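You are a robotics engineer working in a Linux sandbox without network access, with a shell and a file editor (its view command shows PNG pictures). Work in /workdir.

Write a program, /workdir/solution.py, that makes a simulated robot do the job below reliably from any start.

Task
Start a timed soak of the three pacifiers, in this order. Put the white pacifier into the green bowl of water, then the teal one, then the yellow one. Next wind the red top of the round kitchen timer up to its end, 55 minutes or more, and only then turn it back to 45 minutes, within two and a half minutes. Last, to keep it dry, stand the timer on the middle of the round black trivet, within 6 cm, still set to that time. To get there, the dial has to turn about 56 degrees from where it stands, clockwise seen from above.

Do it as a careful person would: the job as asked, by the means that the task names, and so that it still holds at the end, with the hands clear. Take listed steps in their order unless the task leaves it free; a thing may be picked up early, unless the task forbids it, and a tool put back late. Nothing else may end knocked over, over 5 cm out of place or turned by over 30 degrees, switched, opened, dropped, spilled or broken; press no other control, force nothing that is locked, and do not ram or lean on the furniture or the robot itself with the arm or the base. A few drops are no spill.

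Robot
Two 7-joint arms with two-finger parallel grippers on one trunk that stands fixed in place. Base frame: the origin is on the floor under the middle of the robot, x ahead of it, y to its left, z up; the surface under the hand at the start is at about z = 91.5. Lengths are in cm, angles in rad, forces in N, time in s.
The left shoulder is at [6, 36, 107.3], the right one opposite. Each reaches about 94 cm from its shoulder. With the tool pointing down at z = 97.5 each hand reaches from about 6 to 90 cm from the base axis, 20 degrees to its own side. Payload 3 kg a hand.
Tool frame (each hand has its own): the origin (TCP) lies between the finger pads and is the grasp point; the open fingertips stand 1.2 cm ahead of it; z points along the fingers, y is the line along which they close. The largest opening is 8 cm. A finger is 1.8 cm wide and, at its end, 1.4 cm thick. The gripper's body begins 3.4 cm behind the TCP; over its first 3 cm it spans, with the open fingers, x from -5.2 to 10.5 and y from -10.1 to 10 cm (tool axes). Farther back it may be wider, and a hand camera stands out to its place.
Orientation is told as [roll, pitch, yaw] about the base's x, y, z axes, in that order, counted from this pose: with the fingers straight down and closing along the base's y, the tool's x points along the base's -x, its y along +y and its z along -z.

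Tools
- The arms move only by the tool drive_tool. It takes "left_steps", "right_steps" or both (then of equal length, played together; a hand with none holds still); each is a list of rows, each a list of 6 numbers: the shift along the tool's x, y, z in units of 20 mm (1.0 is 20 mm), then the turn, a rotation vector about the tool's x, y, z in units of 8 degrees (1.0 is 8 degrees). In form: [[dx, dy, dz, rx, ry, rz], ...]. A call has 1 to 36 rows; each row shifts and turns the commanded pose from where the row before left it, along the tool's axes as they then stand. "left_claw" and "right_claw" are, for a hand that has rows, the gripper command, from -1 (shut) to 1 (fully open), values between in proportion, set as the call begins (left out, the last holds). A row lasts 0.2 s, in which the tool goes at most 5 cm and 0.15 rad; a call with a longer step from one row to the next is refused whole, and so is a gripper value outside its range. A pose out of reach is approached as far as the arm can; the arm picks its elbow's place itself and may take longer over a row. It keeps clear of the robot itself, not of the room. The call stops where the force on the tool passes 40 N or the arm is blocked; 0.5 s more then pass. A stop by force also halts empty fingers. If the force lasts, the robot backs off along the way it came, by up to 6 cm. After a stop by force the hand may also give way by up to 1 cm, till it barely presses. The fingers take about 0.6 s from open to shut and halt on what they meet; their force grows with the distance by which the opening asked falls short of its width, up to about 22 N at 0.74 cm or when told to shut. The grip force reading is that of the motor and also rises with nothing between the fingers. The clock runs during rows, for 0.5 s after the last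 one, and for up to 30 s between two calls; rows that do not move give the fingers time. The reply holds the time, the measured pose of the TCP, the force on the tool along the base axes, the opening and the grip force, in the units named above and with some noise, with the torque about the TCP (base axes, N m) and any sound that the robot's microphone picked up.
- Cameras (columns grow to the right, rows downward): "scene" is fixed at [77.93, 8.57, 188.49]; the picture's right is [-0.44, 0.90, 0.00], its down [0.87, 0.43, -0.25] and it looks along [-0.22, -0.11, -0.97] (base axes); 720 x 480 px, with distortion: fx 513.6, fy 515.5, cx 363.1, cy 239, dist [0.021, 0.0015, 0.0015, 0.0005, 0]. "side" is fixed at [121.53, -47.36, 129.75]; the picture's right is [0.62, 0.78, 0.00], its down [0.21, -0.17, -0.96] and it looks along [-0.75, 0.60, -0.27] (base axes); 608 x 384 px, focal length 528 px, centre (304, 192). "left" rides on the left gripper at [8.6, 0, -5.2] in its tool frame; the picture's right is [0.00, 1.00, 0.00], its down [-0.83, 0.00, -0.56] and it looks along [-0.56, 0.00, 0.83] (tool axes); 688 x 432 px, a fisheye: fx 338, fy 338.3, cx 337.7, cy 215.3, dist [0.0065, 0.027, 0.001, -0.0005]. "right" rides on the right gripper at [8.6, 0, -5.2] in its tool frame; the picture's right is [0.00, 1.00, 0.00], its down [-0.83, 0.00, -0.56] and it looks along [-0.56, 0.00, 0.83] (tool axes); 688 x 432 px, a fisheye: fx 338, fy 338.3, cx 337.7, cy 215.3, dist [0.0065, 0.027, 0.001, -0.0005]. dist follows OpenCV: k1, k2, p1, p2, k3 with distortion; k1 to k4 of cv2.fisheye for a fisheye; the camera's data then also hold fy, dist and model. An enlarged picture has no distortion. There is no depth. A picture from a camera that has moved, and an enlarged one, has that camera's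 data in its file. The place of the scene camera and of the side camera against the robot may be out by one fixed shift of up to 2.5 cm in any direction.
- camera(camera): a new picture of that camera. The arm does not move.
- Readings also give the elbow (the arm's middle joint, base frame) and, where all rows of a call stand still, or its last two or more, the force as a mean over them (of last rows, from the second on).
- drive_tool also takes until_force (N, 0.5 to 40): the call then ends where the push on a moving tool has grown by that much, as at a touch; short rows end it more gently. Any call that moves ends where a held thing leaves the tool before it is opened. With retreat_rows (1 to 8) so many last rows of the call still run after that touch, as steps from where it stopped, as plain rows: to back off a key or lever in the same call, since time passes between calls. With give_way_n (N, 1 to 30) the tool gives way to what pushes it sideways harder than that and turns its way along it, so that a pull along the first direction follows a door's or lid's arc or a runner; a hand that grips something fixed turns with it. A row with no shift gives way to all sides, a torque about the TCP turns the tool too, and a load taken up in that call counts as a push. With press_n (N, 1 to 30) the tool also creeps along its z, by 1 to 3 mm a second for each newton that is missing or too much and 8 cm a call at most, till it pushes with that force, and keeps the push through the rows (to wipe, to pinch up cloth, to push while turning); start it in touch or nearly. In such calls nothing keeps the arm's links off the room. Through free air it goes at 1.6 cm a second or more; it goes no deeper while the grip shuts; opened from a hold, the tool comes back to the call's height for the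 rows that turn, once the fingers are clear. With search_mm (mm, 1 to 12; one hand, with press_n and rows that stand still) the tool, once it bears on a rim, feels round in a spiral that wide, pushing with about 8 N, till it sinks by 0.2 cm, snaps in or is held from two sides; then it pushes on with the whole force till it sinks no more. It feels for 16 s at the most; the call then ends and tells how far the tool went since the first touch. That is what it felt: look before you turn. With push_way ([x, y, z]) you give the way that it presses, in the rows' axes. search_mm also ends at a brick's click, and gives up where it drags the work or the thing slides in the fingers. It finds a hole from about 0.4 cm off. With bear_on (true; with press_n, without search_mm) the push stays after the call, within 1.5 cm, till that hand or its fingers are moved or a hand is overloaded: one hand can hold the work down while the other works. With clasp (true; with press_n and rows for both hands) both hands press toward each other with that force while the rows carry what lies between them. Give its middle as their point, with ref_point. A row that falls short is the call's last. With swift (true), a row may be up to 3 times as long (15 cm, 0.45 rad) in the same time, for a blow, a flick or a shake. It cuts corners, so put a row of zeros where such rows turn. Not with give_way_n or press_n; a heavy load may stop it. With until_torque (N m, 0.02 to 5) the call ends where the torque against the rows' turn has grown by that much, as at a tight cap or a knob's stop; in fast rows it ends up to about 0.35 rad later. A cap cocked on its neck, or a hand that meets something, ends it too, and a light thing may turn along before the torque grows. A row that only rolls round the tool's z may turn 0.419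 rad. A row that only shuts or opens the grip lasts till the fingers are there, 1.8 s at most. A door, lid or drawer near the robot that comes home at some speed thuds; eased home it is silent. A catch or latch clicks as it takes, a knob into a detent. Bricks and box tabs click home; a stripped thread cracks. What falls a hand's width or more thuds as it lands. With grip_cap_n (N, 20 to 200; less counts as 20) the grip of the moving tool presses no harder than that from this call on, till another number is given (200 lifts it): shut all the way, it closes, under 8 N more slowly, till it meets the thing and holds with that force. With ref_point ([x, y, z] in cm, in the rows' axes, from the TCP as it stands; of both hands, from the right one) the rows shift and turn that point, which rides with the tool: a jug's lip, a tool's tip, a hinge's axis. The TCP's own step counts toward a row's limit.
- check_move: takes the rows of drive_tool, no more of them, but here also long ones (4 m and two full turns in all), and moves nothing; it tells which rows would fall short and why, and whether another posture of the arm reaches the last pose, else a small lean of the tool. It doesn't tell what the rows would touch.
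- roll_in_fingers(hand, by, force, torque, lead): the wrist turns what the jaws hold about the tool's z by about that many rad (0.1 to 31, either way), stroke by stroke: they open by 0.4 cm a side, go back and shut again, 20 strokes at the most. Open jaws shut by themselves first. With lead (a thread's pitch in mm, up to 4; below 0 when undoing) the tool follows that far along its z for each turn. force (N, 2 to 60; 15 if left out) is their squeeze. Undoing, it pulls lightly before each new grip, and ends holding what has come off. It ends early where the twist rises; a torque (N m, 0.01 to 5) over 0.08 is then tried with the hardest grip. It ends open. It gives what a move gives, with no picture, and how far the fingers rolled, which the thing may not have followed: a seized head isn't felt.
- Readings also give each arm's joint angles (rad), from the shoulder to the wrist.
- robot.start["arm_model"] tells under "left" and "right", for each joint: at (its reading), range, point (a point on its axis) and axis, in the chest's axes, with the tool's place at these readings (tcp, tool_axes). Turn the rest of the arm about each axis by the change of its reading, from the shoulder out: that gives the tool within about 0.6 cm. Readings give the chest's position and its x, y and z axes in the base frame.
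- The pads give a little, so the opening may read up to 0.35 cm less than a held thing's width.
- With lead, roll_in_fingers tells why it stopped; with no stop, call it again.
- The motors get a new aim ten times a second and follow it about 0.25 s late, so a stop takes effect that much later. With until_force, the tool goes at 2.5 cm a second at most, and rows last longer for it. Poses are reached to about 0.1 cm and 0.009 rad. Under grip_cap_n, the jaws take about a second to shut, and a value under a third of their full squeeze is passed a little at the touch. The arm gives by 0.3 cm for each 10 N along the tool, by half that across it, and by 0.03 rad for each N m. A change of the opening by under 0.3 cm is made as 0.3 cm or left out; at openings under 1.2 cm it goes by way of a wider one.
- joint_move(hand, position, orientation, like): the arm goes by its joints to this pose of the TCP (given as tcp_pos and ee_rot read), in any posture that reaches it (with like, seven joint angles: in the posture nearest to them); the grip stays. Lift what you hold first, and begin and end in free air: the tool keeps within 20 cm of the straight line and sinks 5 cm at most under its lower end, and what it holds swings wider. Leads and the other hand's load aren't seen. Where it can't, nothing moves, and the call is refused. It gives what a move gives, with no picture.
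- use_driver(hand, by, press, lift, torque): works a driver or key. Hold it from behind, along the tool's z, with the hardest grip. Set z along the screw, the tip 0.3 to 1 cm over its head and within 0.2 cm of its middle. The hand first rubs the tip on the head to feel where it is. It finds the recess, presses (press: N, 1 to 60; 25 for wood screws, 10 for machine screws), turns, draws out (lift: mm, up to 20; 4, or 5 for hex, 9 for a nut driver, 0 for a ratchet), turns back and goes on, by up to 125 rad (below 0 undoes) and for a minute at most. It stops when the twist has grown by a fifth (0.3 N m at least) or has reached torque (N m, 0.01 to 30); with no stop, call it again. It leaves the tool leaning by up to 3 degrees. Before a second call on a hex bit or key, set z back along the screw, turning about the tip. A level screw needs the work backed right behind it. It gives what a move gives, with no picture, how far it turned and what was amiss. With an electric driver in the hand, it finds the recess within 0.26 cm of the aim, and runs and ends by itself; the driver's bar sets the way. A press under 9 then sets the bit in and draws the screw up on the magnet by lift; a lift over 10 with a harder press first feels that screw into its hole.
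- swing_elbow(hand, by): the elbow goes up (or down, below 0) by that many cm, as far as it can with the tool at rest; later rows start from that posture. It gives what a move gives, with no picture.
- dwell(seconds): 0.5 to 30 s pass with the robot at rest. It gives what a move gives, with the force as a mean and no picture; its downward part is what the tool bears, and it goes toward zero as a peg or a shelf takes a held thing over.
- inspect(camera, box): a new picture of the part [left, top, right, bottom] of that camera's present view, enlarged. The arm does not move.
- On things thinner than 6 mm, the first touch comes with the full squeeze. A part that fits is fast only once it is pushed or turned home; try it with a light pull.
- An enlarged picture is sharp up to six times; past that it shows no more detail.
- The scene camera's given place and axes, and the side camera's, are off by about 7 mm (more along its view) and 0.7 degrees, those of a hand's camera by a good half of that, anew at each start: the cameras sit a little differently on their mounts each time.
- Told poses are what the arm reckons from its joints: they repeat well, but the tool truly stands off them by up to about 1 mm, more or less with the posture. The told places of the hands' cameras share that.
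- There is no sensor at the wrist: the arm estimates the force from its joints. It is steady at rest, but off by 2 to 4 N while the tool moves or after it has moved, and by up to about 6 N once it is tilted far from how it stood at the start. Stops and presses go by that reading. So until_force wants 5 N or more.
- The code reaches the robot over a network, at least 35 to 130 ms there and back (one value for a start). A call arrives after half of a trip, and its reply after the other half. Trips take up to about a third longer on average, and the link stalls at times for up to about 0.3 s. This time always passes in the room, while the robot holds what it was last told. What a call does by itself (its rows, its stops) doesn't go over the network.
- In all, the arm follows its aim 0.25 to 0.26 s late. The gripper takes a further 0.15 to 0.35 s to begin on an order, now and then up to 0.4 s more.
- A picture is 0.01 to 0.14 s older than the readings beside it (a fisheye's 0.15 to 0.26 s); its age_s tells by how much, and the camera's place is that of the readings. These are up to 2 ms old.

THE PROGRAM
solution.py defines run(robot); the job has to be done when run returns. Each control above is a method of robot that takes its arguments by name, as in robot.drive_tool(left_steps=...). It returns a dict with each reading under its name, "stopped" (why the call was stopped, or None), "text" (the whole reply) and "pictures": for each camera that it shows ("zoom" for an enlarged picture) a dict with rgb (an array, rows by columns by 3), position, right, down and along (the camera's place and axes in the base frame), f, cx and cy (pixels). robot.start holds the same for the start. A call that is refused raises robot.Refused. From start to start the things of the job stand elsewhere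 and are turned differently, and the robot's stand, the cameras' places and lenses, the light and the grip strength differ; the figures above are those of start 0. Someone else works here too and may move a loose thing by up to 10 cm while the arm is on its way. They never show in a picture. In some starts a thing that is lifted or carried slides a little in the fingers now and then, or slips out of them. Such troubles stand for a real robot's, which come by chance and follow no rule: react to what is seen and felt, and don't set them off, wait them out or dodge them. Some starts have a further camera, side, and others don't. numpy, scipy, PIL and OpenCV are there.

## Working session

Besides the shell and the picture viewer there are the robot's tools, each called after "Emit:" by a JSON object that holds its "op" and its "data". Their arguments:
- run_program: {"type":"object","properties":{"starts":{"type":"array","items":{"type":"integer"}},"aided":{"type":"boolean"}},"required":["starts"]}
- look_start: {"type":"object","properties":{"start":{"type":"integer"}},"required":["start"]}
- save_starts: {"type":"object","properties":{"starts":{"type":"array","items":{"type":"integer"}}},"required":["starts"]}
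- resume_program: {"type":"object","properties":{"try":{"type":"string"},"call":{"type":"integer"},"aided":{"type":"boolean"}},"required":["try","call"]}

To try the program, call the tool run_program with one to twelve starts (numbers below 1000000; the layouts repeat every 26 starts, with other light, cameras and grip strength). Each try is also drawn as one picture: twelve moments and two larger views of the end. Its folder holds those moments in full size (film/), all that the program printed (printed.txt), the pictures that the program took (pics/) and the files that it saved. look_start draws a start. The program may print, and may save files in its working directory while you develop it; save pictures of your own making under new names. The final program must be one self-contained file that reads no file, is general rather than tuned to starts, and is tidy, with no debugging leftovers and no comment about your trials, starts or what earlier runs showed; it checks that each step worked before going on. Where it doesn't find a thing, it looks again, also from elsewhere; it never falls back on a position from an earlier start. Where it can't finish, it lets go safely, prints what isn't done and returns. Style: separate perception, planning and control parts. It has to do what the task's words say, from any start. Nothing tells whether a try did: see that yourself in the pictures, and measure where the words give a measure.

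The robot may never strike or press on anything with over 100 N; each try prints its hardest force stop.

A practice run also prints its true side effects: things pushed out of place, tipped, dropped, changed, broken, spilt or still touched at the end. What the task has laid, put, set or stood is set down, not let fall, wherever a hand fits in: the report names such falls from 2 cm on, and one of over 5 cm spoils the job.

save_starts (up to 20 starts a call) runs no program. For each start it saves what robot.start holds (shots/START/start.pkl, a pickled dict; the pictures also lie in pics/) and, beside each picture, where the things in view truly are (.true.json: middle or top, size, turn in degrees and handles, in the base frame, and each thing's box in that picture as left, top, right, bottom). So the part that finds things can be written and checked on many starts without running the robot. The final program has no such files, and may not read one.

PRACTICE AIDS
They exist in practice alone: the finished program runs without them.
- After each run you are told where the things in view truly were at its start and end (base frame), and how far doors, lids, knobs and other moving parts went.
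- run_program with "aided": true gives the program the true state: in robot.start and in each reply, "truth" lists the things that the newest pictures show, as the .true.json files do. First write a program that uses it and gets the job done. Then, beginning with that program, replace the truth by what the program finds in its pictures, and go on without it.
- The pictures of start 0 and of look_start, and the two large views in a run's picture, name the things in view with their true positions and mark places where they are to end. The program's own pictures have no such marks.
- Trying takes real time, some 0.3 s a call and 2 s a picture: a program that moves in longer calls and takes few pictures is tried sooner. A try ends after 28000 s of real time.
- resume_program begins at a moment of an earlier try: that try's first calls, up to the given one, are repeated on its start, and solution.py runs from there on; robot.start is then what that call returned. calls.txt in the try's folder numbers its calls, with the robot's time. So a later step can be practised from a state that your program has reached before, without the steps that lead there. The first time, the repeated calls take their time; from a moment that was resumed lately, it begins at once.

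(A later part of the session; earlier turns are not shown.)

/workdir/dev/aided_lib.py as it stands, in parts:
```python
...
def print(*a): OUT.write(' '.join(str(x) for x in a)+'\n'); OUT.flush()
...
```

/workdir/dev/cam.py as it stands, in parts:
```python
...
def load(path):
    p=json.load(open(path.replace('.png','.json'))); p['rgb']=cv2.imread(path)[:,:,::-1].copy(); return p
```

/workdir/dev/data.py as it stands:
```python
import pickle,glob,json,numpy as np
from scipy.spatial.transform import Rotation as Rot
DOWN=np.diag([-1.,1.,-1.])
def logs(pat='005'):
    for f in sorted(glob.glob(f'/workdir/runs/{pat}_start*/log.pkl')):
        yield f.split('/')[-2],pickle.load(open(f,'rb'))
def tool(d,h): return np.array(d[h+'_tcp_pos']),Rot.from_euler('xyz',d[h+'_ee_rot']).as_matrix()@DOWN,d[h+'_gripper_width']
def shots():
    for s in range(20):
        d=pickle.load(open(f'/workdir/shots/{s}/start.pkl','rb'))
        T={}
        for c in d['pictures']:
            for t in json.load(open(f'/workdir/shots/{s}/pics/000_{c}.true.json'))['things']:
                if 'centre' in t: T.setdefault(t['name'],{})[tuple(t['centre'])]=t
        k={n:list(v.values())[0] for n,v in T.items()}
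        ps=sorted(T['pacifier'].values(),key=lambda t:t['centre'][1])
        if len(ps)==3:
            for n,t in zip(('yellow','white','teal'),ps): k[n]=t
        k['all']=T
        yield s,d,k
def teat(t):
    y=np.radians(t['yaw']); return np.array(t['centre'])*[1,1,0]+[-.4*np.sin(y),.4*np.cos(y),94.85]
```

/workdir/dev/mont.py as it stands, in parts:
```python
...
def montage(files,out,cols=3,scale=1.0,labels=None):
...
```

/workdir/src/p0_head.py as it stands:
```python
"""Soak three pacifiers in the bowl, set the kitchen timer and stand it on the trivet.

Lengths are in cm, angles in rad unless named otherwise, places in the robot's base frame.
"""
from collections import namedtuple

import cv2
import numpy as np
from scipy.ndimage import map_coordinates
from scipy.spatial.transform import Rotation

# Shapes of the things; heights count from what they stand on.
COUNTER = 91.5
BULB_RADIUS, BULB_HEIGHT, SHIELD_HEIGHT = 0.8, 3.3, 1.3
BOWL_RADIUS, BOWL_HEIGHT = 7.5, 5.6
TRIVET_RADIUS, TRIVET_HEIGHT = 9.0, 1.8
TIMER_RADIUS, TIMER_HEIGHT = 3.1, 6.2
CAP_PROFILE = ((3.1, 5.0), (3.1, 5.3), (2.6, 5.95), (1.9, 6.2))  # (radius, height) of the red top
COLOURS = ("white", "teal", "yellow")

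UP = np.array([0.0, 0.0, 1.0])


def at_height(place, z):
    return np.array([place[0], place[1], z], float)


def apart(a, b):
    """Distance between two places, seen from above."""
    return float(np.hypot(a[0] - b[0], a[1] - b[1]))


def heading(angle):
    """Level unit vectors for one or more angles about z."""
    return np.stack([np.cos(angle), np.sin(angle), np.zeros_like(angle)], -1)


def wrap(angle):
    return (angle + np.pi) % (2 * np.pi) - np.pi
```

```bash
cd /workdir && cat dev/ev.py; ls runs; ls runs/010_start34; cat runs/010_start34/log.txt | cut -c1-220 | sed -n 1,200p
```

```text
import sys,glob,re
for d in sorted(glob.glob(f'/workdir/runs/{sys.argv[1]}_start*')):
    L=open(d+'/log.txt').read().split('\n'); t='\n'.join(L)
    n=lambda p: len(re.findall(p,t))
    ev=[l[:110] for l in L if re.search(r'>> search|_lies_in|SOUND|left the tool|passed its limit|blocked|Traceback|sight_pac.*None|read_dial.*None|bulb_between.*None|bowl_holds.*False|_pick.*False|_carry.*False|bowl r -> False|move \w <[^>]*>( [\d.]+)?( [\d.]+| None)? -> False',l)]
    err=[abs(float(a)-float(b)) for a,b in re.findall(r'zoom dial ([\d.]+)\n[\d.]+ read_dial.*-> \(([\d.]+),',t)]
    print(d.split('/')[-1],'picks',n('>> _pick'),'rel',n(r'0.50 touch'),'strokes',n('>> _stroke'),'presses',n('press_and'),'reads',[float(x) for x in re.findall(r'read \w \d+ -> ([\d.]+)',t)],'maxerr',round(max(err+[0]),2),L[-2])
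    for e in ev[:int(sys.argv[2]) if len(sys.argv)>2 else 8]: print('     ',e)
002_start0
003_start0
004_start0
005_start1
005_start13
005_start15
005_start16
005_start19
005_start3
005_start5
005_start6
006_start1
006_start13
007_start1
007_start13
008_start16
008_start5
009_start0
009_start9
010_start27
010_start28
010_start30
010_start33
010_start34
010_start37
010_start38
010_start39
010_start41
010_start42
calls.txt
film
film.png
log.txt
pics
pics.pkl
printed.txt
solution.py
0.0 mount_error [51.32 18.39 126.80] [-1.00 0.00 0.00 0.00 1.00 0.00] 7.99 -> [-0.35 0.09 0.20]
0.0 mount_error [65.32 -24.53 124.54] [-1.00 -0.00 0.00 -0.00 1.00 0.00] 7.99 -> [-0.24 0.04 0.54]
   pic0 call3 scene 
5.3 find bowl (72, 0) 50 -> (([86.95 -13.29 97.10], 0.85))
5.3 find timer (72, 0) 50 -> (([67.43 1.02 91.50], 1.00), ([114.03 9.79 91.50], 0.73))
5.3 find trivet (72, 0) 50 -> (([67.44 20.18 93.30], 0.98))
5.3 find white (72, 0) 50 -> (([64.39 -14.20 94.80], 0.81), ([125.38 -13.45 94.80], 0.52))
5.3 find teal (72, 0) 50 -> (([80.55 0.97 94.80], 0.87))
5.3 find yellow (72, 0) 50 -> (([62.36 -24.33 94.80], 0.76))
5.3 >> put_in white
5.3 >> _pick r white 0
   pic1 call7 right 
15.9 mount_error [64.25 -14.16 104.35] [0.92 0.34 0.19 0.33 -0.94 0.07] 4.00 -> [-0.22 0.10 0.82]
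15.9 find bowl [86.95 -13.29 97.10] 12 -> ()
15.9 find timer [67.43 1.02 91.50] 12 -> (([67.84 1.59 91.50], 0.99))
15.9 sight_pacifier white [64.39 -14.20 94.80] 5.00 -> S([64.71 -12.95 94.47] 0.93 0.93)
   pic2 call9 right 
17.4 mount_error [64.76 -12.99 99.27] [0.91 0.36 0.19 0.35 -0.93 0.07] 4.00 -> [-0.25 0.10 0.79]
17.4 sight_pacifier white [64.84 -12.93 94.80] 3.50 -> S([64.91 -12.93 94.76] 0.83 0.85)
17.4 bulb_between S([64.71 -12.95 94.47] 0.93 0.93) S([64.91 -12.93 94.76] 0.83 0.85) -> [64.94 -12.92 94.80]
20.4 move r <r [64.84 -12.96 95.34] y3.51 l0.20> 1.00 touch=8 -> True at <r [64.84 -12.97 95.32] y3.52 l0.20> w4.0
   pic3 call12 right 
20.4 sight_pacifier white [64.94 -12.92 94.80] 0.80 -> S([64.95 -12.93 94.79] 0.87 0.88)
21.7 grip r 2.10 -> 2.11
22.6 grip r 0 -> 1.05
24.2 _pick r white 0 -> True
24.2 >> _release_in_bowl r
   pic4 call17 right 
26.8 find bowl [86.95 -13.29 97.10] 15 -> (([87.20 -12.29 97.10], 0.63))
   pic5 call19 right 
28.0 find bowl [87.20 -12.29 97.10] 15 -> (([87.19 -11.99 97.10], 0.82))
   STOP call 21 stopped in row 13 (right hand): the force on the tool changed by as mu [0.9, -0.5, 0.0] [1.3, 0.4, 2.0]
32.3 move r <r [85.11 -13.19 95.63] y3.42 l0.25> 0.50 touch=5 -> False at <r [85.14 -13.10 96.38] y3.42 l0.25> w0.95
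   pic6 call22 right 
32.3 find bowl [87.19 -11.99 97.10] 15 -> (([87.01 -12.18 97.10], 0.32))
33.4 grip r 2.40 -> 2.46
35.0 _release_in_bowl r -> True
   pic7 call25 right 
35.0 find bowl [87.01 -12.18 97.10] 15 -> (([87.22 -12.00 97.10], 0.91))
35.0 bowl_holds [87.22 -12.00 97.10] white -> True
35.0 >> put_in teal
35.0 >> _pick r teal 0
   pic8 call27 right 
36.7 find bowl [87.22 -12.00 97.10] 12 -> (([87.07 -11.48 97.10], 0.97))
36.7 find timer [67.84 1.59 91.50] 12 -> (([69.29 2.33 91.50], 0.72))
36.7 sight_pacifier teal [80.55 0.97 94.80] 5.00 -> S([80.81 2.18 94.60] 0.77 0.97)
   pic9 call29 right 
38.0 sight_pacifier teal [80.88 2.18 94.80] 3.50 -> S([81.02 2.08 94.74] 0.75 0.92)
38.0 bulb_between S([80.81 2.18 94.60] 0.77 0.97) S([81.02 2.08 94.74] 0.75 0.92) -> [81.05 2.09 94.80]
40.9 move r <r [80.87 2.05 95.32] y3.35 l0.35> 1.00 touch=8 -> True at <r [80.86 2.09 95.29] y3.34 l0.35> w4.05
   pic10 call32 right 
40.9 sight_pacifier teal [81.05 2.09 94.80] 0.80 -> S([81.02 2.08 94.83] 0.68 0.84)
42.2 grip r 2.10 -> 2.16
43.4 grip r 0 -> 0.95
45.0 _pick r teal 0 -> True
45.0 >> _release_in_bowl r
   pic11 call37 right 
47.0 find bowl [87.07 -11.48 97.10] 15 -> (([87.30 -11.97 97.10], 0.85))
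   STOP call 39 stopped in row 8 (right hand): the force on the tool changed by as muc [0.7, -0.1, 0.0] [-0.4, 1.8, 0.6]
50.3 move r <r [87.30 -9.57 95.58] y3.46 l0.40> 0.50 touch=5 -> False at <r [87.35 -9.56 98.91] y3.46 l0.40> w0.89
   pic12 call40 right 
50.3 find bowl [87.30 -11.97 97.10] 15 -> (([87.25 -11.97 97.10], 0.64))
   pic13 call43 right 
52.6 find bowl [87.25 -11.97 97.10] 15 -> (([87.32 -11.93 97.10], 0.86))
   STOP call 45 stopped in row 10 (right hand): the force on the tool changed by as mu [1.1, -0.4, -0.3] [-1.3, 0.1, -0.4]
56.2 move r <r [87.32 -9.53 95.58] y3.46 l0.40> 0.50 touch=7 -> False at <r [87.33 -9.53 98.29] y3.46 l0.40> w0.86
   pic14 call46 right 
56.2 find bowl [87.32 -11.93 97.10] 15 -> (([87.13 -11.79 97.10], 0.42))
   pic15 call49 right 
58.7 find bowl [87.13 -11.79 97.10] 15 -> (([87.23 -11.92 97.10], 0.85))
   STOP call 51 stopped in row 12 (right hand): the force on the tool changed by as mu [1.1, -0.5, -0.6] [-0.5, -0.2, 1.5]
62.7 move r <r [87.23 -9.52 95.58] y3.46 l0.40> 0.50 touch=9 -> False at <r [87.34 -9.38 97.57] y3.46 l0.40> w0.86
   pic16 call52 right 
62.7 find bowl [87.23 -11.92 97.10] 15 -> (([87.12 -11.77 97.10], 0.43))
64.0 grip r 2.40 -> 2.35
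65.6 _release_in_bowl r -> True
   pic17 call55 right 
65.6 find bowl [87.12 -11.77 97.10] 15 -> (([87.24 -11.92 97.10], 0.81))
65.6 bowl_holds [87.24 -11.92 97.10] teal -> True
65.6 >> put_in yellow
65.6 >> _pick r yellow 0
   pic18 call57 right 
69.0 find bowl [87.24 -11.92 97.10] 12 -> ()
69.0 find timer [69.29 2.33 91.50] 12 -> ()
69.0 sight_pacifier yellow [62.36 -24.33 94.80] 5.00 -> S([62.84 -22.96 94.45] 0.80 0.95)
   pic19 call59 right 
71.1 sight_pacifier yellow [62.98 -22.96 94.80] 3.50 -> S([62.85 -22.92 94.89] 0.66 0.84)
71.1 bulb_between S([62.84 -22.96 94.45] 0.80 0.95) S([62.85 -22.92 94.89] 0.66 0.84) -> [62.79 -22.93 94.80]
73.9 move r <r [62.68 -22.96 95.34] y3.36 l0.20> 1.00 touch=8 -> True at <r [62.68 -22.96 95.38] y3.36 l0.20> w3.97
   pic20 call62 right 
73.9 sight_pacifier yellow [62.79 -22.93 94.80] 0.80 -> S([62.89 -23.00 94.71] 0.66 0.82)
75.2 grip r 2.10 -> 2.05
76.4 grip r 0 -> 0.95
77.9 _pick r yellow 0 -> True
77.9 >> _release_in_bowl r
   pic21 call67 right 
81.1 find bowl [87.24 -11.92 97.10] 15 -> (([87.36 -12.07 97.10], 0.68))
   STOP call 69 stopped in row 13 (right hand): the force on the tool changed by as mu [0.6, -0.5, 0.2] [-0.9, 1.2, 2.0]
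85.3 move r <r [89.44 -13.27 95.67] y3.41 l0.45> 0.50 touch=5 -> False at <r [89.40 -13.26 96.74] y3.41 l0.45> w0.86
   pic22 call70 right 
85.3 find bowl [87.36 -12.07 97.10] 15 -> (([87.28 -12.17 97.10], 0.46))
86.6 grip r 2.40 -> 2.38
88.2 _release_in_bowl r -> True
   pic23 call73 right 
88.2 find bowl [87.28 -12.17 97.10] 15 -> (([87.33 -12.05 97.10], 0.81))
88.2 bowl_holds [87.33 -12.05 97.10] yellow -> True
88.2 >> set 
92.7 move r <r [41.00 -38.16 124.30] y1.50 l0.00> -> False at <r [87.42 -14.26 112.23] y3.31 l0.43> w2.38
92.7 >> read l 16
97.6 move l <l [69.09 -6.02 107.50] y1.34 l0.00> 4.00 None -> False at <l [62.27 -1.35 124.22] y1.33 l-0.00> w7.99
   pic24 call80 left 
97.6 mount_error [62.27 -1.35 124.22] [-0.23 -0.97 0.00 -0.97 0.23 0.00] 7.99 -> [-0.47 0.04 0.16]
97.6 find trivet [67.44 20.18 93.30] 12 -> (([67.85 20.13 93.30], 0.88))
97.6 fit_cap [67.73 1.53 91.50] -> ([67.82 1.68 91.50], 0.87)
97.6 fit_cap [67.31 0.93 93.30] -> ([67.50 1.14 93.30], 0.68)
   pic25 call81 zoom dial 46.58
97.6 read_dial [67.82 1.68 91.50] (40.00, 52.00) -> (46.56, -1.60)
97.6 read l 16 -> 46.56
99.5 move r <r [41.00 -38.16 124.30] y1.50 l0.00> -> False at <r [87.36 -14.32 112.32] y3.31 l0.42> w2.38
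99.5 >> _stroke l 11.54
101.6 move l <l [65.20 3.14 124.22] y1.32 l0.00> 4.00 5.20 -> False at <l [62.37 -1.27 124.22] y1.33 l-0.00> w5.21
101.6 >> read l 8
103.2 move l <l [64.41 1.48 124.22] y1.32 l0.00> 4.00 None -> False at <l [62.37 -1.27 124.23] y1.33 l-0.00> w5.21
   pic26 call88 left 
103.2 mount_error [62.37 -1.27 124.23] [-0.24 -0.97 0.00 -0.97 0.24 0.00] 5.21 -> [-0.49 0.01 0.37]
103.2 fit_cap [67.77 1.62 91.50] -> ([67.86 1.75 91.50], 0.87)
103.2 fit_cap [67.35 1.00 93.30] -> ([67.52 1.19 93.30], 0.70)
   pic27 call89 zoom dial 46.48
103.2 read_dial [67.86 1.75 91.50] (43.56, 48.56) -> (46.45, -1.60)
103.2 read l 8 -> 46.45
105.2 move r <r [41.00 -38.16 124.30] y1.50 l0.00> -> False at <r [87.37 -14.32 112.32] y3.31 l0.42> w2.38
105.2 >> _stroke l 11.65
106.7 move l <l [65.23 3.20 124.23] y1.32 l0.00> 4.00 5.20 -> False at <l [62.37 -1.27 124.23] y1.33 l-0.00> w5.21
106.7 >> read l 8
108.5 move l <l [64.42 1.54 124.23] y1.32 l0.00> 4.00 None -> False at <l [62.37 -1.27 124.23] y1.33 l-0.00> w5.21
   pic28 call96 left 
108.5 fit_cap [67.77 1.60 91.50] -> ([67.86 1.75 91.50], 0.87)
108.5 fit_cap [67.36 0.99 93.30] -> ([67.55 1.20 93.30], 0.69)
   pic29 call97 zoom dial 46.40
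108.5 read_dial [67.86 1.75 91.50] (43.45, 48.45) -> (46.35, -1.60)
108.5 read l 8 -> 46.35
110.4 move r <r [41.00 -38.16 124.30] y1.50 l0.00> -> False at <r [87.37 -14.32 112.32] y3.31 l0.42> w2.38
110.4 >> _stroke l 11.75
111.9 move l <l [65.23 3.20 124.23] y1.32 l0.00> 4.00 5.20 -> False at <l [62.37 -1.27 124.23] y1.33 l-0.00> w5.21
111.9 >> read l 8
113.5 move l <l [64.40 1.54 124.23] y1.32 l0.00> 4.00 None -> False at <l [62.37 -1.27 124.23] y1.33 l-0.00> w5.21
   pic30 call104 left 
113.5 fit_cap [67.77 1.59 91.50] -> ([67.86 1.74 91.50], 0.87)
113.5 fit_cap [67.36 0.99 93.30] -> ([67.55 1.20 93.30], 0.69)
   pic31 call105 zoom dial 46.32
113.5 read_dial [67.86 1.74 91.50] (43.35, 48.35) -> (46.25, -1.61)
113.5 read l 8 -> 46.25
115.3 move r <r [41.00 -38.16 124.30] y1.50 l0.00> -> False at <r [87.37 -14.32 112.32] y3.31 l0.42> w2.38
115.3 >> _stroke l 11.85
116.9 move l <l [65.23 3.19 124.23] y1.32 l0.00> 4.00 5.20 -> False at <l [62.37 -1.27 124.23] y1.33 l-0.00> w5.21
116.9 >> read l 8
118.5 move l <l [64.38 1.54 124.23] y1.32 l0.00> 4.00 None -> False at <l [62.37 -1.27 124.23] y1.33 l-0.00> w5.21
   pic32 call112 left 
118.5 fit_cap [67.77 1.60 91.50] -> ([67.86 1.73 91.50], 0.87)
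118.5 fit_cap [67.35 0.99 93.30] -> ([67.54 1.20 93.30], 0.69)
   pic33 call113 zoom dial 46.23
118.5 read_dial [67.86 1.73 91.50] (43.25, 48.25) -> (46.16, -1.61)
118.5 read l 8 -> 46.16
120.2 move r <r [41.00 -38.16 124.30] y1.50 l0.00> -> False at <r [87.37 -14.32 112.32] y3.31 l0.42> w2.38
120.2 >> _stroke l 11.94
121.8 move l <l [65.23 3.19 124.23] y1.32 l0.00> 4.00 5.20 -> False at <l [62.37 -1.27 124.23] y1.33 l-0.00> w5.21
121.8 >> read l 8
123.3 move l <l [64.37 1.53 124.23] y1.32 l0.00> 4.00 None -> False at <l [62.37 -1.27 124.23] y1.33 l-0.00> w5.21
   pic34 call120 left 
123.3 fit_cap [67.77 1.60 91.50] -> ([67.86 1.73 91.50], 0.86)
123.3 fit_cap [67.35 1.00 93.30] -> ([67.54 1.21 93.30], 0.69)
   pic35 call121 zoom dial 46.15
123.3 read_dial [67.86 1.73 91.50] (43.16, 48.16) -> (46.08, -1.61)
123.3 read l 8 -> 46.08
125.1 move r <r [41.00 -38.16 124.30] y1.50 l0.00> -> False at <r [87.37 -14.32 112.32] y3.31 l0.42> w2.38
125.1 >> _stroke l 12.02
126.7 move l <l [65.23 3.19 124.23] y1.32 l0.00> 4.00 5.20 -> False at <l [62.37 -1.27 124.23] y1.33 l-0.00> w5.21
126.7 >> read l 8
128.2 move l <l [64.37 1.53 124.23] y1.32 l0.00> 4.00 None -> False at <l [62.37 -1.27 124.23] y1.33 l-0.00> w5.21
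   pic36 call128 left 
128.2 fit_cap [67.77 1.60 91.50] -> ([67.86 1.73 91.50], 0.87)
128.2 fit_cap [67.35 0.99 93.30] -> ([67.54 1.20 93.30], 0.69)
   pic37 call129 zoom dial 46.07
128.2 read_dial [67.86 1.73 91.50] (43.08, 48.08) -> (45.99, -1.61)
128.2 read l 8 -> 45.99
130.0 move r <r [41.00 -38.16 124.30] y1.50 l0.00> -> False at <r [87.37 -14.32 112.32] y3.31 l0.42> w2.38
130.0 >> _stroke l 12.11
131.6 move l <l [65.24 3.19 124.23] y1.32 l0.00> 4.00 5.20 -> False at <l [62.37 -1.27 124.22] y1.33 l-0.00> w5.21
131.6 >> read l 8
133.1 move l <l [64.36 1.53 124.22] y1.32 l0.00> 4.00 None -> False at <l [62.37 -1.27 124.23] y1.33 l-0.00> w5.21
   pic38 call136 left 
133.1 fit_cap [67.77 1.60 91.50] -> ([67.86 1.75 91.50], 0.87)
133.1 fit_cap [67.35 0.99 93.30] -> ([67.54 1.20 93.30], 0.69)
   pic39 call137 zoom dial 45.98
133.1 read_dial [67.86 1.75 91.50] (42.99, 47.99) -> (45.93, -1.60)
133.1 read l 8 -> 45.93
134.9 move r <r [41.00 -38.16 124.30] y1.50 l0.00> -> False at <r [87.37 -14.32 112.32] y3.31 l0.42> w2.38
134.9 >> _stroke l 12.17
136.5 move l <l [65.23 3.20 124.23] y1.32 l0.00> 4.00 5.20 -> False at <l [62.37 -1.27 124.23] y1.33 l-0.00> w5.21
136.5 >> read l 8
```

```bash
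cd /workdir && sed -n 68,82p runs/010_start34/calls.txt | cut -c1-400; python3 - <<'E'
import pickle,numpy as np
P=pickle.load(open('runs/010_start34/pics.pkl','rb'))
for i in (22,23,24,26):
    l=P[i]['last']; print(i,P[i]['call'],{k:v for k,v in l.items() if 'right' in k})
s=pickle.load(open('shots/0/start.pkl','rb'))
for h in ('left','right'):
    m=s['arm_model'][h]; print(h,m)
E
```

```text
68 82.2 s drive_tool
69 85.3 s drive_tool
70 85.4 s camera
71 86.6 s drive_tool
72 88.2 s drive_tool
73 88.3 s camera
74 90.8 s drive_tool
75 91.9 s drive_tool
76 92.7 s drive_tool
77 96.0 s drive_tool
78 96.8 s drive_tool
79 97.6 s drive_tool
80 97.6 s camera
81 97.9 s inspect
82 98.7 s drive_tool
22 70 {'right_tcp_pos': [89.4, -13.26, 96.74], 'right_ee_rot': [-0.003, 0.45, -2.875], 'right_force': [-0.9, 1.2, 2.0], 'right_moment': [-0.33, -0.09, 0.02], 'right_gripper_width': 0.86, 'right_gripper_force': 20.4, 'right_joint angles': [0.298, 0.979, -0.058, 0.972, 0.07, 0.742, -3.173], 'right_elbow': [35.61, -27.4, 118.12], "right joints allow a turn about the tool's z of": [5.411, -0.524], 'stopped in row 13 (right hand)': "the force on the tool changed by as much as was asked; the commanded pose now lies on the row's line, as far along as the tool got"}
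23 73 {'right_tcp_pos': [89.41, -13.21, 103.94], 'right_ee_rot': [-0.003, 0.45, -2.875], 'right_force': [-0.5, -0.2, 0.0], 'right_moment': [-0.07, -0.17, 0.02], 'right_gripper_width': 2.38, 'right_gripper_force': 0.0, 'right_joint angles': [0.29, 0.932, -0.047, 0.871, 0.052, 0.89, -3.163], 'right_elbow': [35.1, -27.71, 119.51], "right joints allow a turn about the tool's z of": [5.411, -0.524]}
24 80 {'right_tcp_pos': [87.43, -14.21, 112.21], 'right_ee_rot': [-0.002, 0.425, -2.969], 'right_force': [-0.4, -0.1, 0.9], 'right_moment': [-0.2, -0.12, -0.11], 'right_gripper_width': 2.38, 'right_gripper_force': 0.1, 'right_joint angles': [0.241, 1.234, 0.487, 0.098, -0.518, 1.4, -3.028], 'right_elbow': [36.39, -24.49, 110.89]}
26 88 {'right_tcp_pos': [87.37, -14.33, 112.32], 'right_ee_rot': [-0.002, 0.416, -2.978], 'right_force': [-0.5, 1.1, 0.7], 'right_moment': [-0.27, -0.08, -0.08], 'right_gripper_width': 2.38, 'right_gripper_force': 0.0, 'right_joint angles': [0.23, 1.225, 0.574, 0.113, -0.607, 1.407, -3.014], 'right_elbow': [36.21, -24.3, 111.5]}
left {'at': [0.19687, -0.29252, 0.16528, 1.88129, 0.04765, 1.54933, 0.35448], 'range': [[-2.86234, 2.86234], [-1.72788, 1.72788], [-2.86234, 2.86234], [0.10472, 3.03687], [-2.86234, 2.86234], [-0.57596, 3.12414], [-3.64774, 2.07694]], 'point': [[6.0, 36.0, 0.0], [6.0, 36.0, 0.0], [-2.94, 37.78, 30.26], [4.44, 34.93, 32.6], [40.48, 21.18, 40.01], [40.48, 21.18, 40.01], [48.73, 18.13, 29.31]], 'axis': [[0.0, 0.0, -1.0], [0.1956, 0.9807, 0.0], [0.2828, -0.0564, -0.9575], [0.3474, 0.9365, 0.0474], [-0.9377, 0.3467, 0.0218], [0.3468, 0.9379, -0.0001], [0.0003, 0.0, 1.0]], 'slides': [False, False, False, False, False, False, False], 'tcp': [48.73, 18.13, 19.31], 'tool_axes': [[-1.0, -0.0004, 0.0003], [-0.0004, 1.0, 0.0], [-0.0003, 0.0,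 -1.0]]}
right {'at': [0.10769, -0.00419, 0.09372, 1.53729, 0.00052, 1.6078, 0.20176], 'range': [[-2.86234, 2.86234], [-1.72788, 1.72788], [-2.86234, 2.86234], [0.10472, 3.03687], [-2.86234, 2.86234], [-0.57596, 3.12414], [-3.64774, 2.07694]], 'point': [[6.0, -36.0, 0.0], [6.0, -36.0, 0.0], [5.87, -36.01, 31.6], [13.95, -34.36, 31.63], [51.24, -26.74, 41.33], [51.24, -26.74, 41.33], [59.87, -24.98, 30.63]], 'axis': [[0.0, 0.0, 1.0], [-0.1075, 0.9942, 0.0], [-0.0041, -0.0004, 1.0], [-0.2001, 0.9798, -0.0004], [0.9791, 0.2, 0.0377], [-0.2001, 0.9798, 0.0001], [0.0006, 0.0002, -1.0]], 'slides': [False, False, False, False, False, False, False], 'tcp': [59.88, -24.98, 20.63], 'tool_axes': [[-1.0, 0.0002, -0.0006], [0.0002, 1.0, 0.0002], [0.0006, 0.0002, -1.0]]}
```

```bash
cd /workdir && grep -n -A32 ">> put_in teal" runs/010_start41/log.txt | cut -c1-200; cat dev/lib.py dev/mont.py dev/v1.py
```

```text
39:32.2 >> put_in teal
40-37.7 >> _pick l teal 0
41-   pic7 call29 left 
42-46.7 mount_error [76.66 7.13 104.40] [0.91 -0.37 0.19 -0.37 -0.93 -0.07] 4.00 -> [-0.26 -0.48 0.07]
43-46.7 find bowl [71.95 -7.29 97.10] 12 -> (([72.18 -7.22 97.10], 0.95))
44-46.7 find timer [62.88 6.55 91.50] 12 -> (([63.27 7.19 91.50], 0.92))
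45-46.7 sight_pacifier teal [76.73 6.98 94.80] 5.00 -> S([76.20 6.97 95.02] 0.76 0.92)
46-   pic8 call31 left 
47-48.2 mount_error [76.03 7.01 99.45] [0.90 -0.38 0.19 -0.37 -0.92 -0.08] 4.00 -> [-0.26 -0.46 0.02]
48-48.2 sight_pacifier teal [76.10 7.00 94.80] 3.50 -> S([76.00 6.94 94.85] 0.71 0.88)
49-48.2 bulb_between S([76.20 6.97 95.02] 0.76 0.92) S([76.00 6.94 94.85] 0.71 0.88) -> [75.97 6.95 94.80]
50-51.1 move l <l [75.87 6.99 95.34] y-3.53 l0.20> 1.00 touch=8 -> True at <l [75.85 6.99 95.33] y-3.53 l0.20> w4.0
51-   pic9 call34 left 
52-51.1 sight_pacifier teal [75.97 6.95 94.80] 0.80 -> None
53-51.1 >> search teal l
54-   pic10 call36 left 
55-53.1 find teal [75.97 6.95 94.80] 20 -> (([76.20 6.91 94.80], 0.89))
56-53.1 _pick l teal 0 -> False
57-53.1 >> _pick l teal 1
58-   pic11 call38 left 
59-54.6 find bowl [72.18 -7.22 97.10] 12 -> (([72.33 -7.07 97.10], 0.90))
60-54.6 find timer [63.27 7.19 91.50] 12 -> (([63.45 7.15 91.50], 0.87))
61-54.6 sight_pacifier teal [76.20 6.91 94.80] 5.00 -> S([76.15 6.93 94.82] 0.79 0.94)
62-   pic12 call40 left 
63-55.9 sight_pacifier teal [76.15 6.94 94.80] 3.50 -> S([76.03 6.96 94.87] 0.71 0.87)
64-55.9 bulb_between S([76.15 6.93 94.82] 0.79 0.94) S([76.03 6.96 94.87] 0.71 0.87) -> [75.99 6.97 94.80]
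65-58.7 move l <l [75.88 7.01 95.34] y-3.53 l0.20> 1.00 touch=8 -> True at <l [75.91 7.05 95.30] y-3.54 l0.20> w4.0
66-   pic13 call43 left 
67-58.7 sight_pacifier teal [75.99 6.97 94.80] 0.80 -> None
68-58.7 >> search teal l
69-   pic14 call45 left 
70-60.6 find teal [75.99 6.97 94.80] 20 -> (([76.16 6.85 94.80], 0.89))
71-60.6 _pick l teal 1 -> False
import sys
sys.path.insert(0,'/workdir/dev')
exec(open('/workdir/src/p0_head.py').read()+open('/workdir/src/p1_percep.py').read())
from data import *
from mont import montage
def views(pat='005'):
    for name,L in logs(pat):
        err={}
        for l in L:
            h=l['cam']
            if h=='scene': yield name,l,View(l['pic']); continue
            t,R,w=tool(l['last'],h)
            if h not in err: err[h]=mount_error(View(l['pic']),t,R,w)
            yield name,l,View(l['pic'],R@err[h])
def bgr(x): return (np.clip(x,0,1)*255).astype(np.uint8)[:,:,::-1].copy() if x.ndim==3 else cv2.cvtColor((np.clip(x,0,1)*255).astype(np.uint8),cv2.COLOR_GRAY2BGR)
import sys,cv2,numpy as np
def montage(files,out,cols=3,scale=1.0,labels=None):
    ims=[]
    for i,f in enumerate(files):
        im=cv2.imread(f) if isinstance(f,str) else f
        if im is None: continue
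        im=cv2.resize(im,None,fx=scale,fy=scale,interpolation=cv2.INTER_AREA if scale<1 else cv2.INTER_CUBIC)
        lab=labels[i] if labels else (f if isinstance(f,str) else str(i))
        cv2.putText(im,lab[-40:],(3,14),0,0.45,(0,255,255),1)
        ims.append(im)
    h=max(i.shape[0] for i in ims);w=max(i.shape[1] for i in ims)
    rows=(len(ims)+cols-1)//cols
    M=np.zeros((rows*h,cols*w,3),np.uint8)
    for k,im in enumerate(ims):
        M[k//cols*h:k//cols*h+im.shape[0],k%cols*w:k%cols*w+im.shape[1]]=im
    cv2.imwrite(out,M)
if __name__=='__main__':
    montage(sys.argv[4:],sys.argv[1],int(sys.argv[2]),float(sys.argv[3]))
import sys,pickle,numpy as np
from mont import montage
L=pickle.load(open(sys.argv[1],'rb'))
print([ (i,l['tag']) for i,l in enumerate(L)])
idx=[int(x) for x in sys.argv[2].split(',')]
montage([L[i]['pic']['rgb'][:,:,::-1].copy() for i in idx],'m1.png',3,float(sys.argv[3]) if len(sys.argv)>3 else .85,[L[i]['tag'] for i in idx])
```

```bash
cd /workdir/dev && cat >> lib.py <<'E'
import pickle
def pics(d):
    P=pickle.load(open(f'/workdir/runs/{d}/pics.pkl','rb'))
    for p in P: p['pic']['rgb']=cv2.imdecode(p['pic']['rgb'],1)
    return P
def tr(p,name):
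    for t in p['truth'] or []:
        if t['name']==name: return t
E
cat > v3.py <<'E'
from lib import *
P=pics(sys.argv[1]); idx=[int(x) for x in sys.argv[2].split(',')]
montage([P[i]['pic']['rgb'][:,:,::-1].copy() for i in idx],'m1.png',int(sys.argv[4]) if len(sys.argv)>4 else 3,float(sys.argv[3]) if len(sys.argv)>3 else .85,[str(i) for i in idx])
E
python3 v3.py 010_start41 7,8,9,13,3,17 0.8
```

```text
(no output)
```

View /workdir/dev/m1.png

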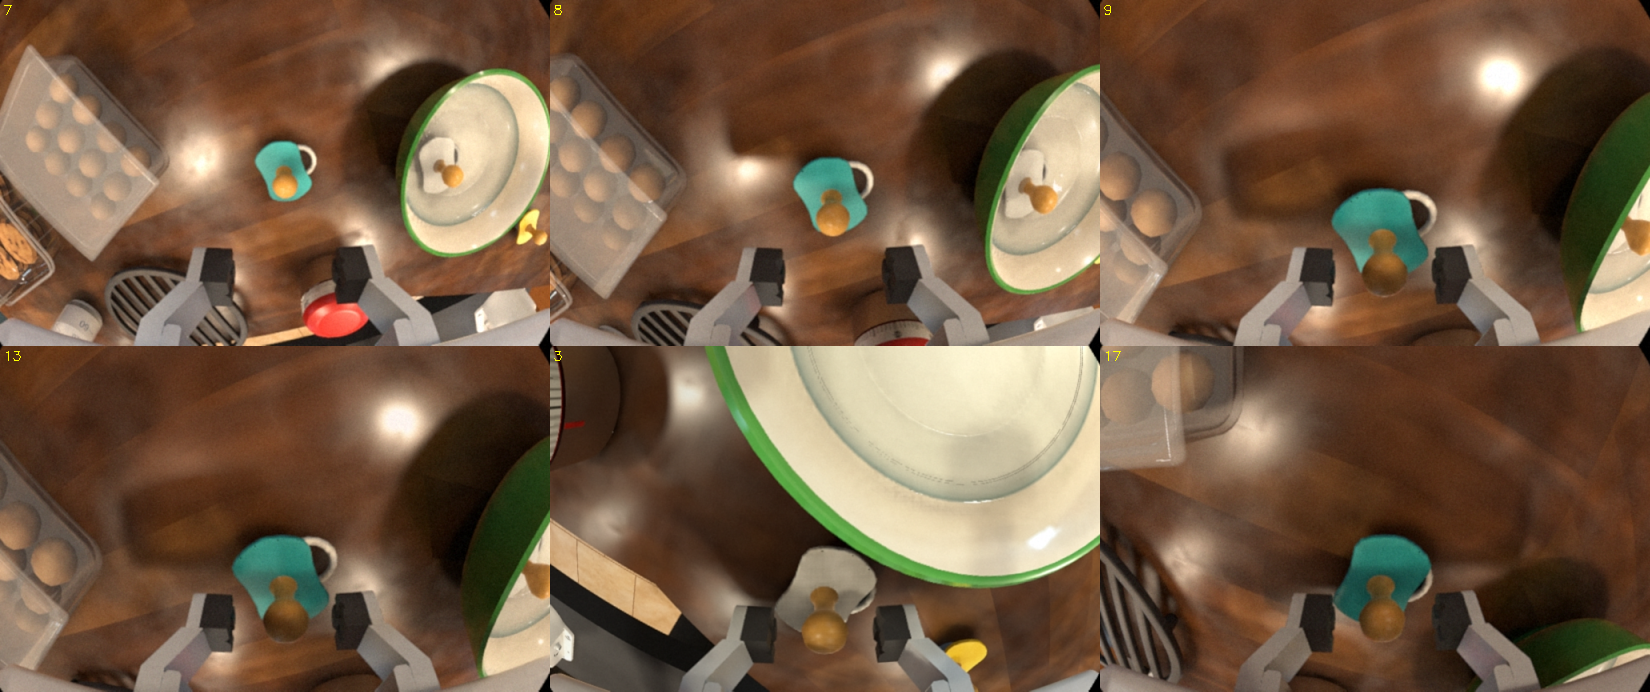

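```bash
cd /workdir/dev && python3 v3.py 010_start34 6,11,12,14,16,17,21,22,23 0.8; python3 - <<'E'
from lib import *
P=pics('010_start34')
for i in (6,7,11,12,14,16,17,22,23):
    print(i,P[i]['last']['right_tcp_pos'],[(t['name'],t.get('middle') or t.get('top'),t.get('size')) for t in P[i]['truth'] if 'pac' in t['name'] or 'bowl' in t['name']])
print(P[6]['truth'][0])
E
```

```text
6 [85.14, -13.1, 96.38] [('pacifier', None, [4.8, 4.4, 4.1]), ('cereal bowl', None, [15.0, 14.6, 5.6]), ('pacifier', None, [4.8, 4.4, 4.1]), ('pacifier', None, [4.8, 4.4, 4.1])]
7 [85.14, -13.11, 104.03] [('pacifier', None, [4.8, 4.4, 4.1]), ('cereal bowl', None, [15.0, 14.6, 5.6]), ('pacifier', None, [4.8, 4.4, 4.1]), ('pacifier', None, [4.8, 4.4, 4.1])]
11 [87.07, -9.17, 102.48] [('pacifier', None, [4.8, 4.4, 4.1]), ('cereal bowl', None, [15.0, 14.6, 5.6]), ('pacifier', None, [4.8, 4.4, 4.1]), ('pacifier', None, [4.8, 4.4, 4.1])]
12 [87.35, -9.56, 98.91] [('pacifier', None, [4.8, 4.4, 4.1]), ('cereal bowl', None, [15.0, 14.6, 5.6]), ('pacifier', None, [4.8, 4.4, 4.1]), ('pacifier', None, [4.8, 4.4, 4.1])]
14 [87.33, -9.53, 98.29] [('pacifier', None, [4.8, 4.4, 4.1]), ('cereal bowl', None, [15.0, 14.6, 5.6]), ('pacifier', None, [4.8, 4.4, 4.1]), ('pacifier', None, [4.8, 4.4, 4.1])]
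16 [87.34, -9.38, 97.57] [('pacifier', None, [4.8, 4.4, 4.1]), ('cereal bowl', None, [15.0, 14.6, 5.6]), ('pacifier', None, [4.8, 4.4, 4.1]), ('pacifier', None, [4.8, 4.4, 4.1])]
17 [87.23, -9.48, 103.95] [('pacifier', None, [4.8, 4.4, 4.1]), ('cereal bowl', None, [15.0, 14.6, 5.6]), ('pacifier', None, [4.8, 4.4, 4.1]), ('pacifier', None, [4.8, 4.4, 4.1])]
22 [89.4, -13.26, 96.74] [('pacifier', None, [4.8, 4.4, 4.1]), ('cereal bowl', None, [15.0, 14.6, 5.6]), ('pacifier', None, [4.8, 4.4, 4.1]), ('pacifier', None, [4.8, 4.4, 4.1])]
23 [89.41, -13.21, 103.94] [('pacifier', None, [4.8, 4.4, 4.1]), ('cereal bowl', None, [15.0, 14.6, 5.6]), ('pacifier', None, [4.8, 4.4, 4.1]), ('pacifier', None, [4.8, 4.4, 4.1])]
{'name': 'pacifier', 'centre': [85.3, -13.5, 94.6], 'size': [4.8, 4.4, 4.1], 'yaw': -4.0, 'tilt': 2, 'foot_top_z': [92.5, 96.7]}
```

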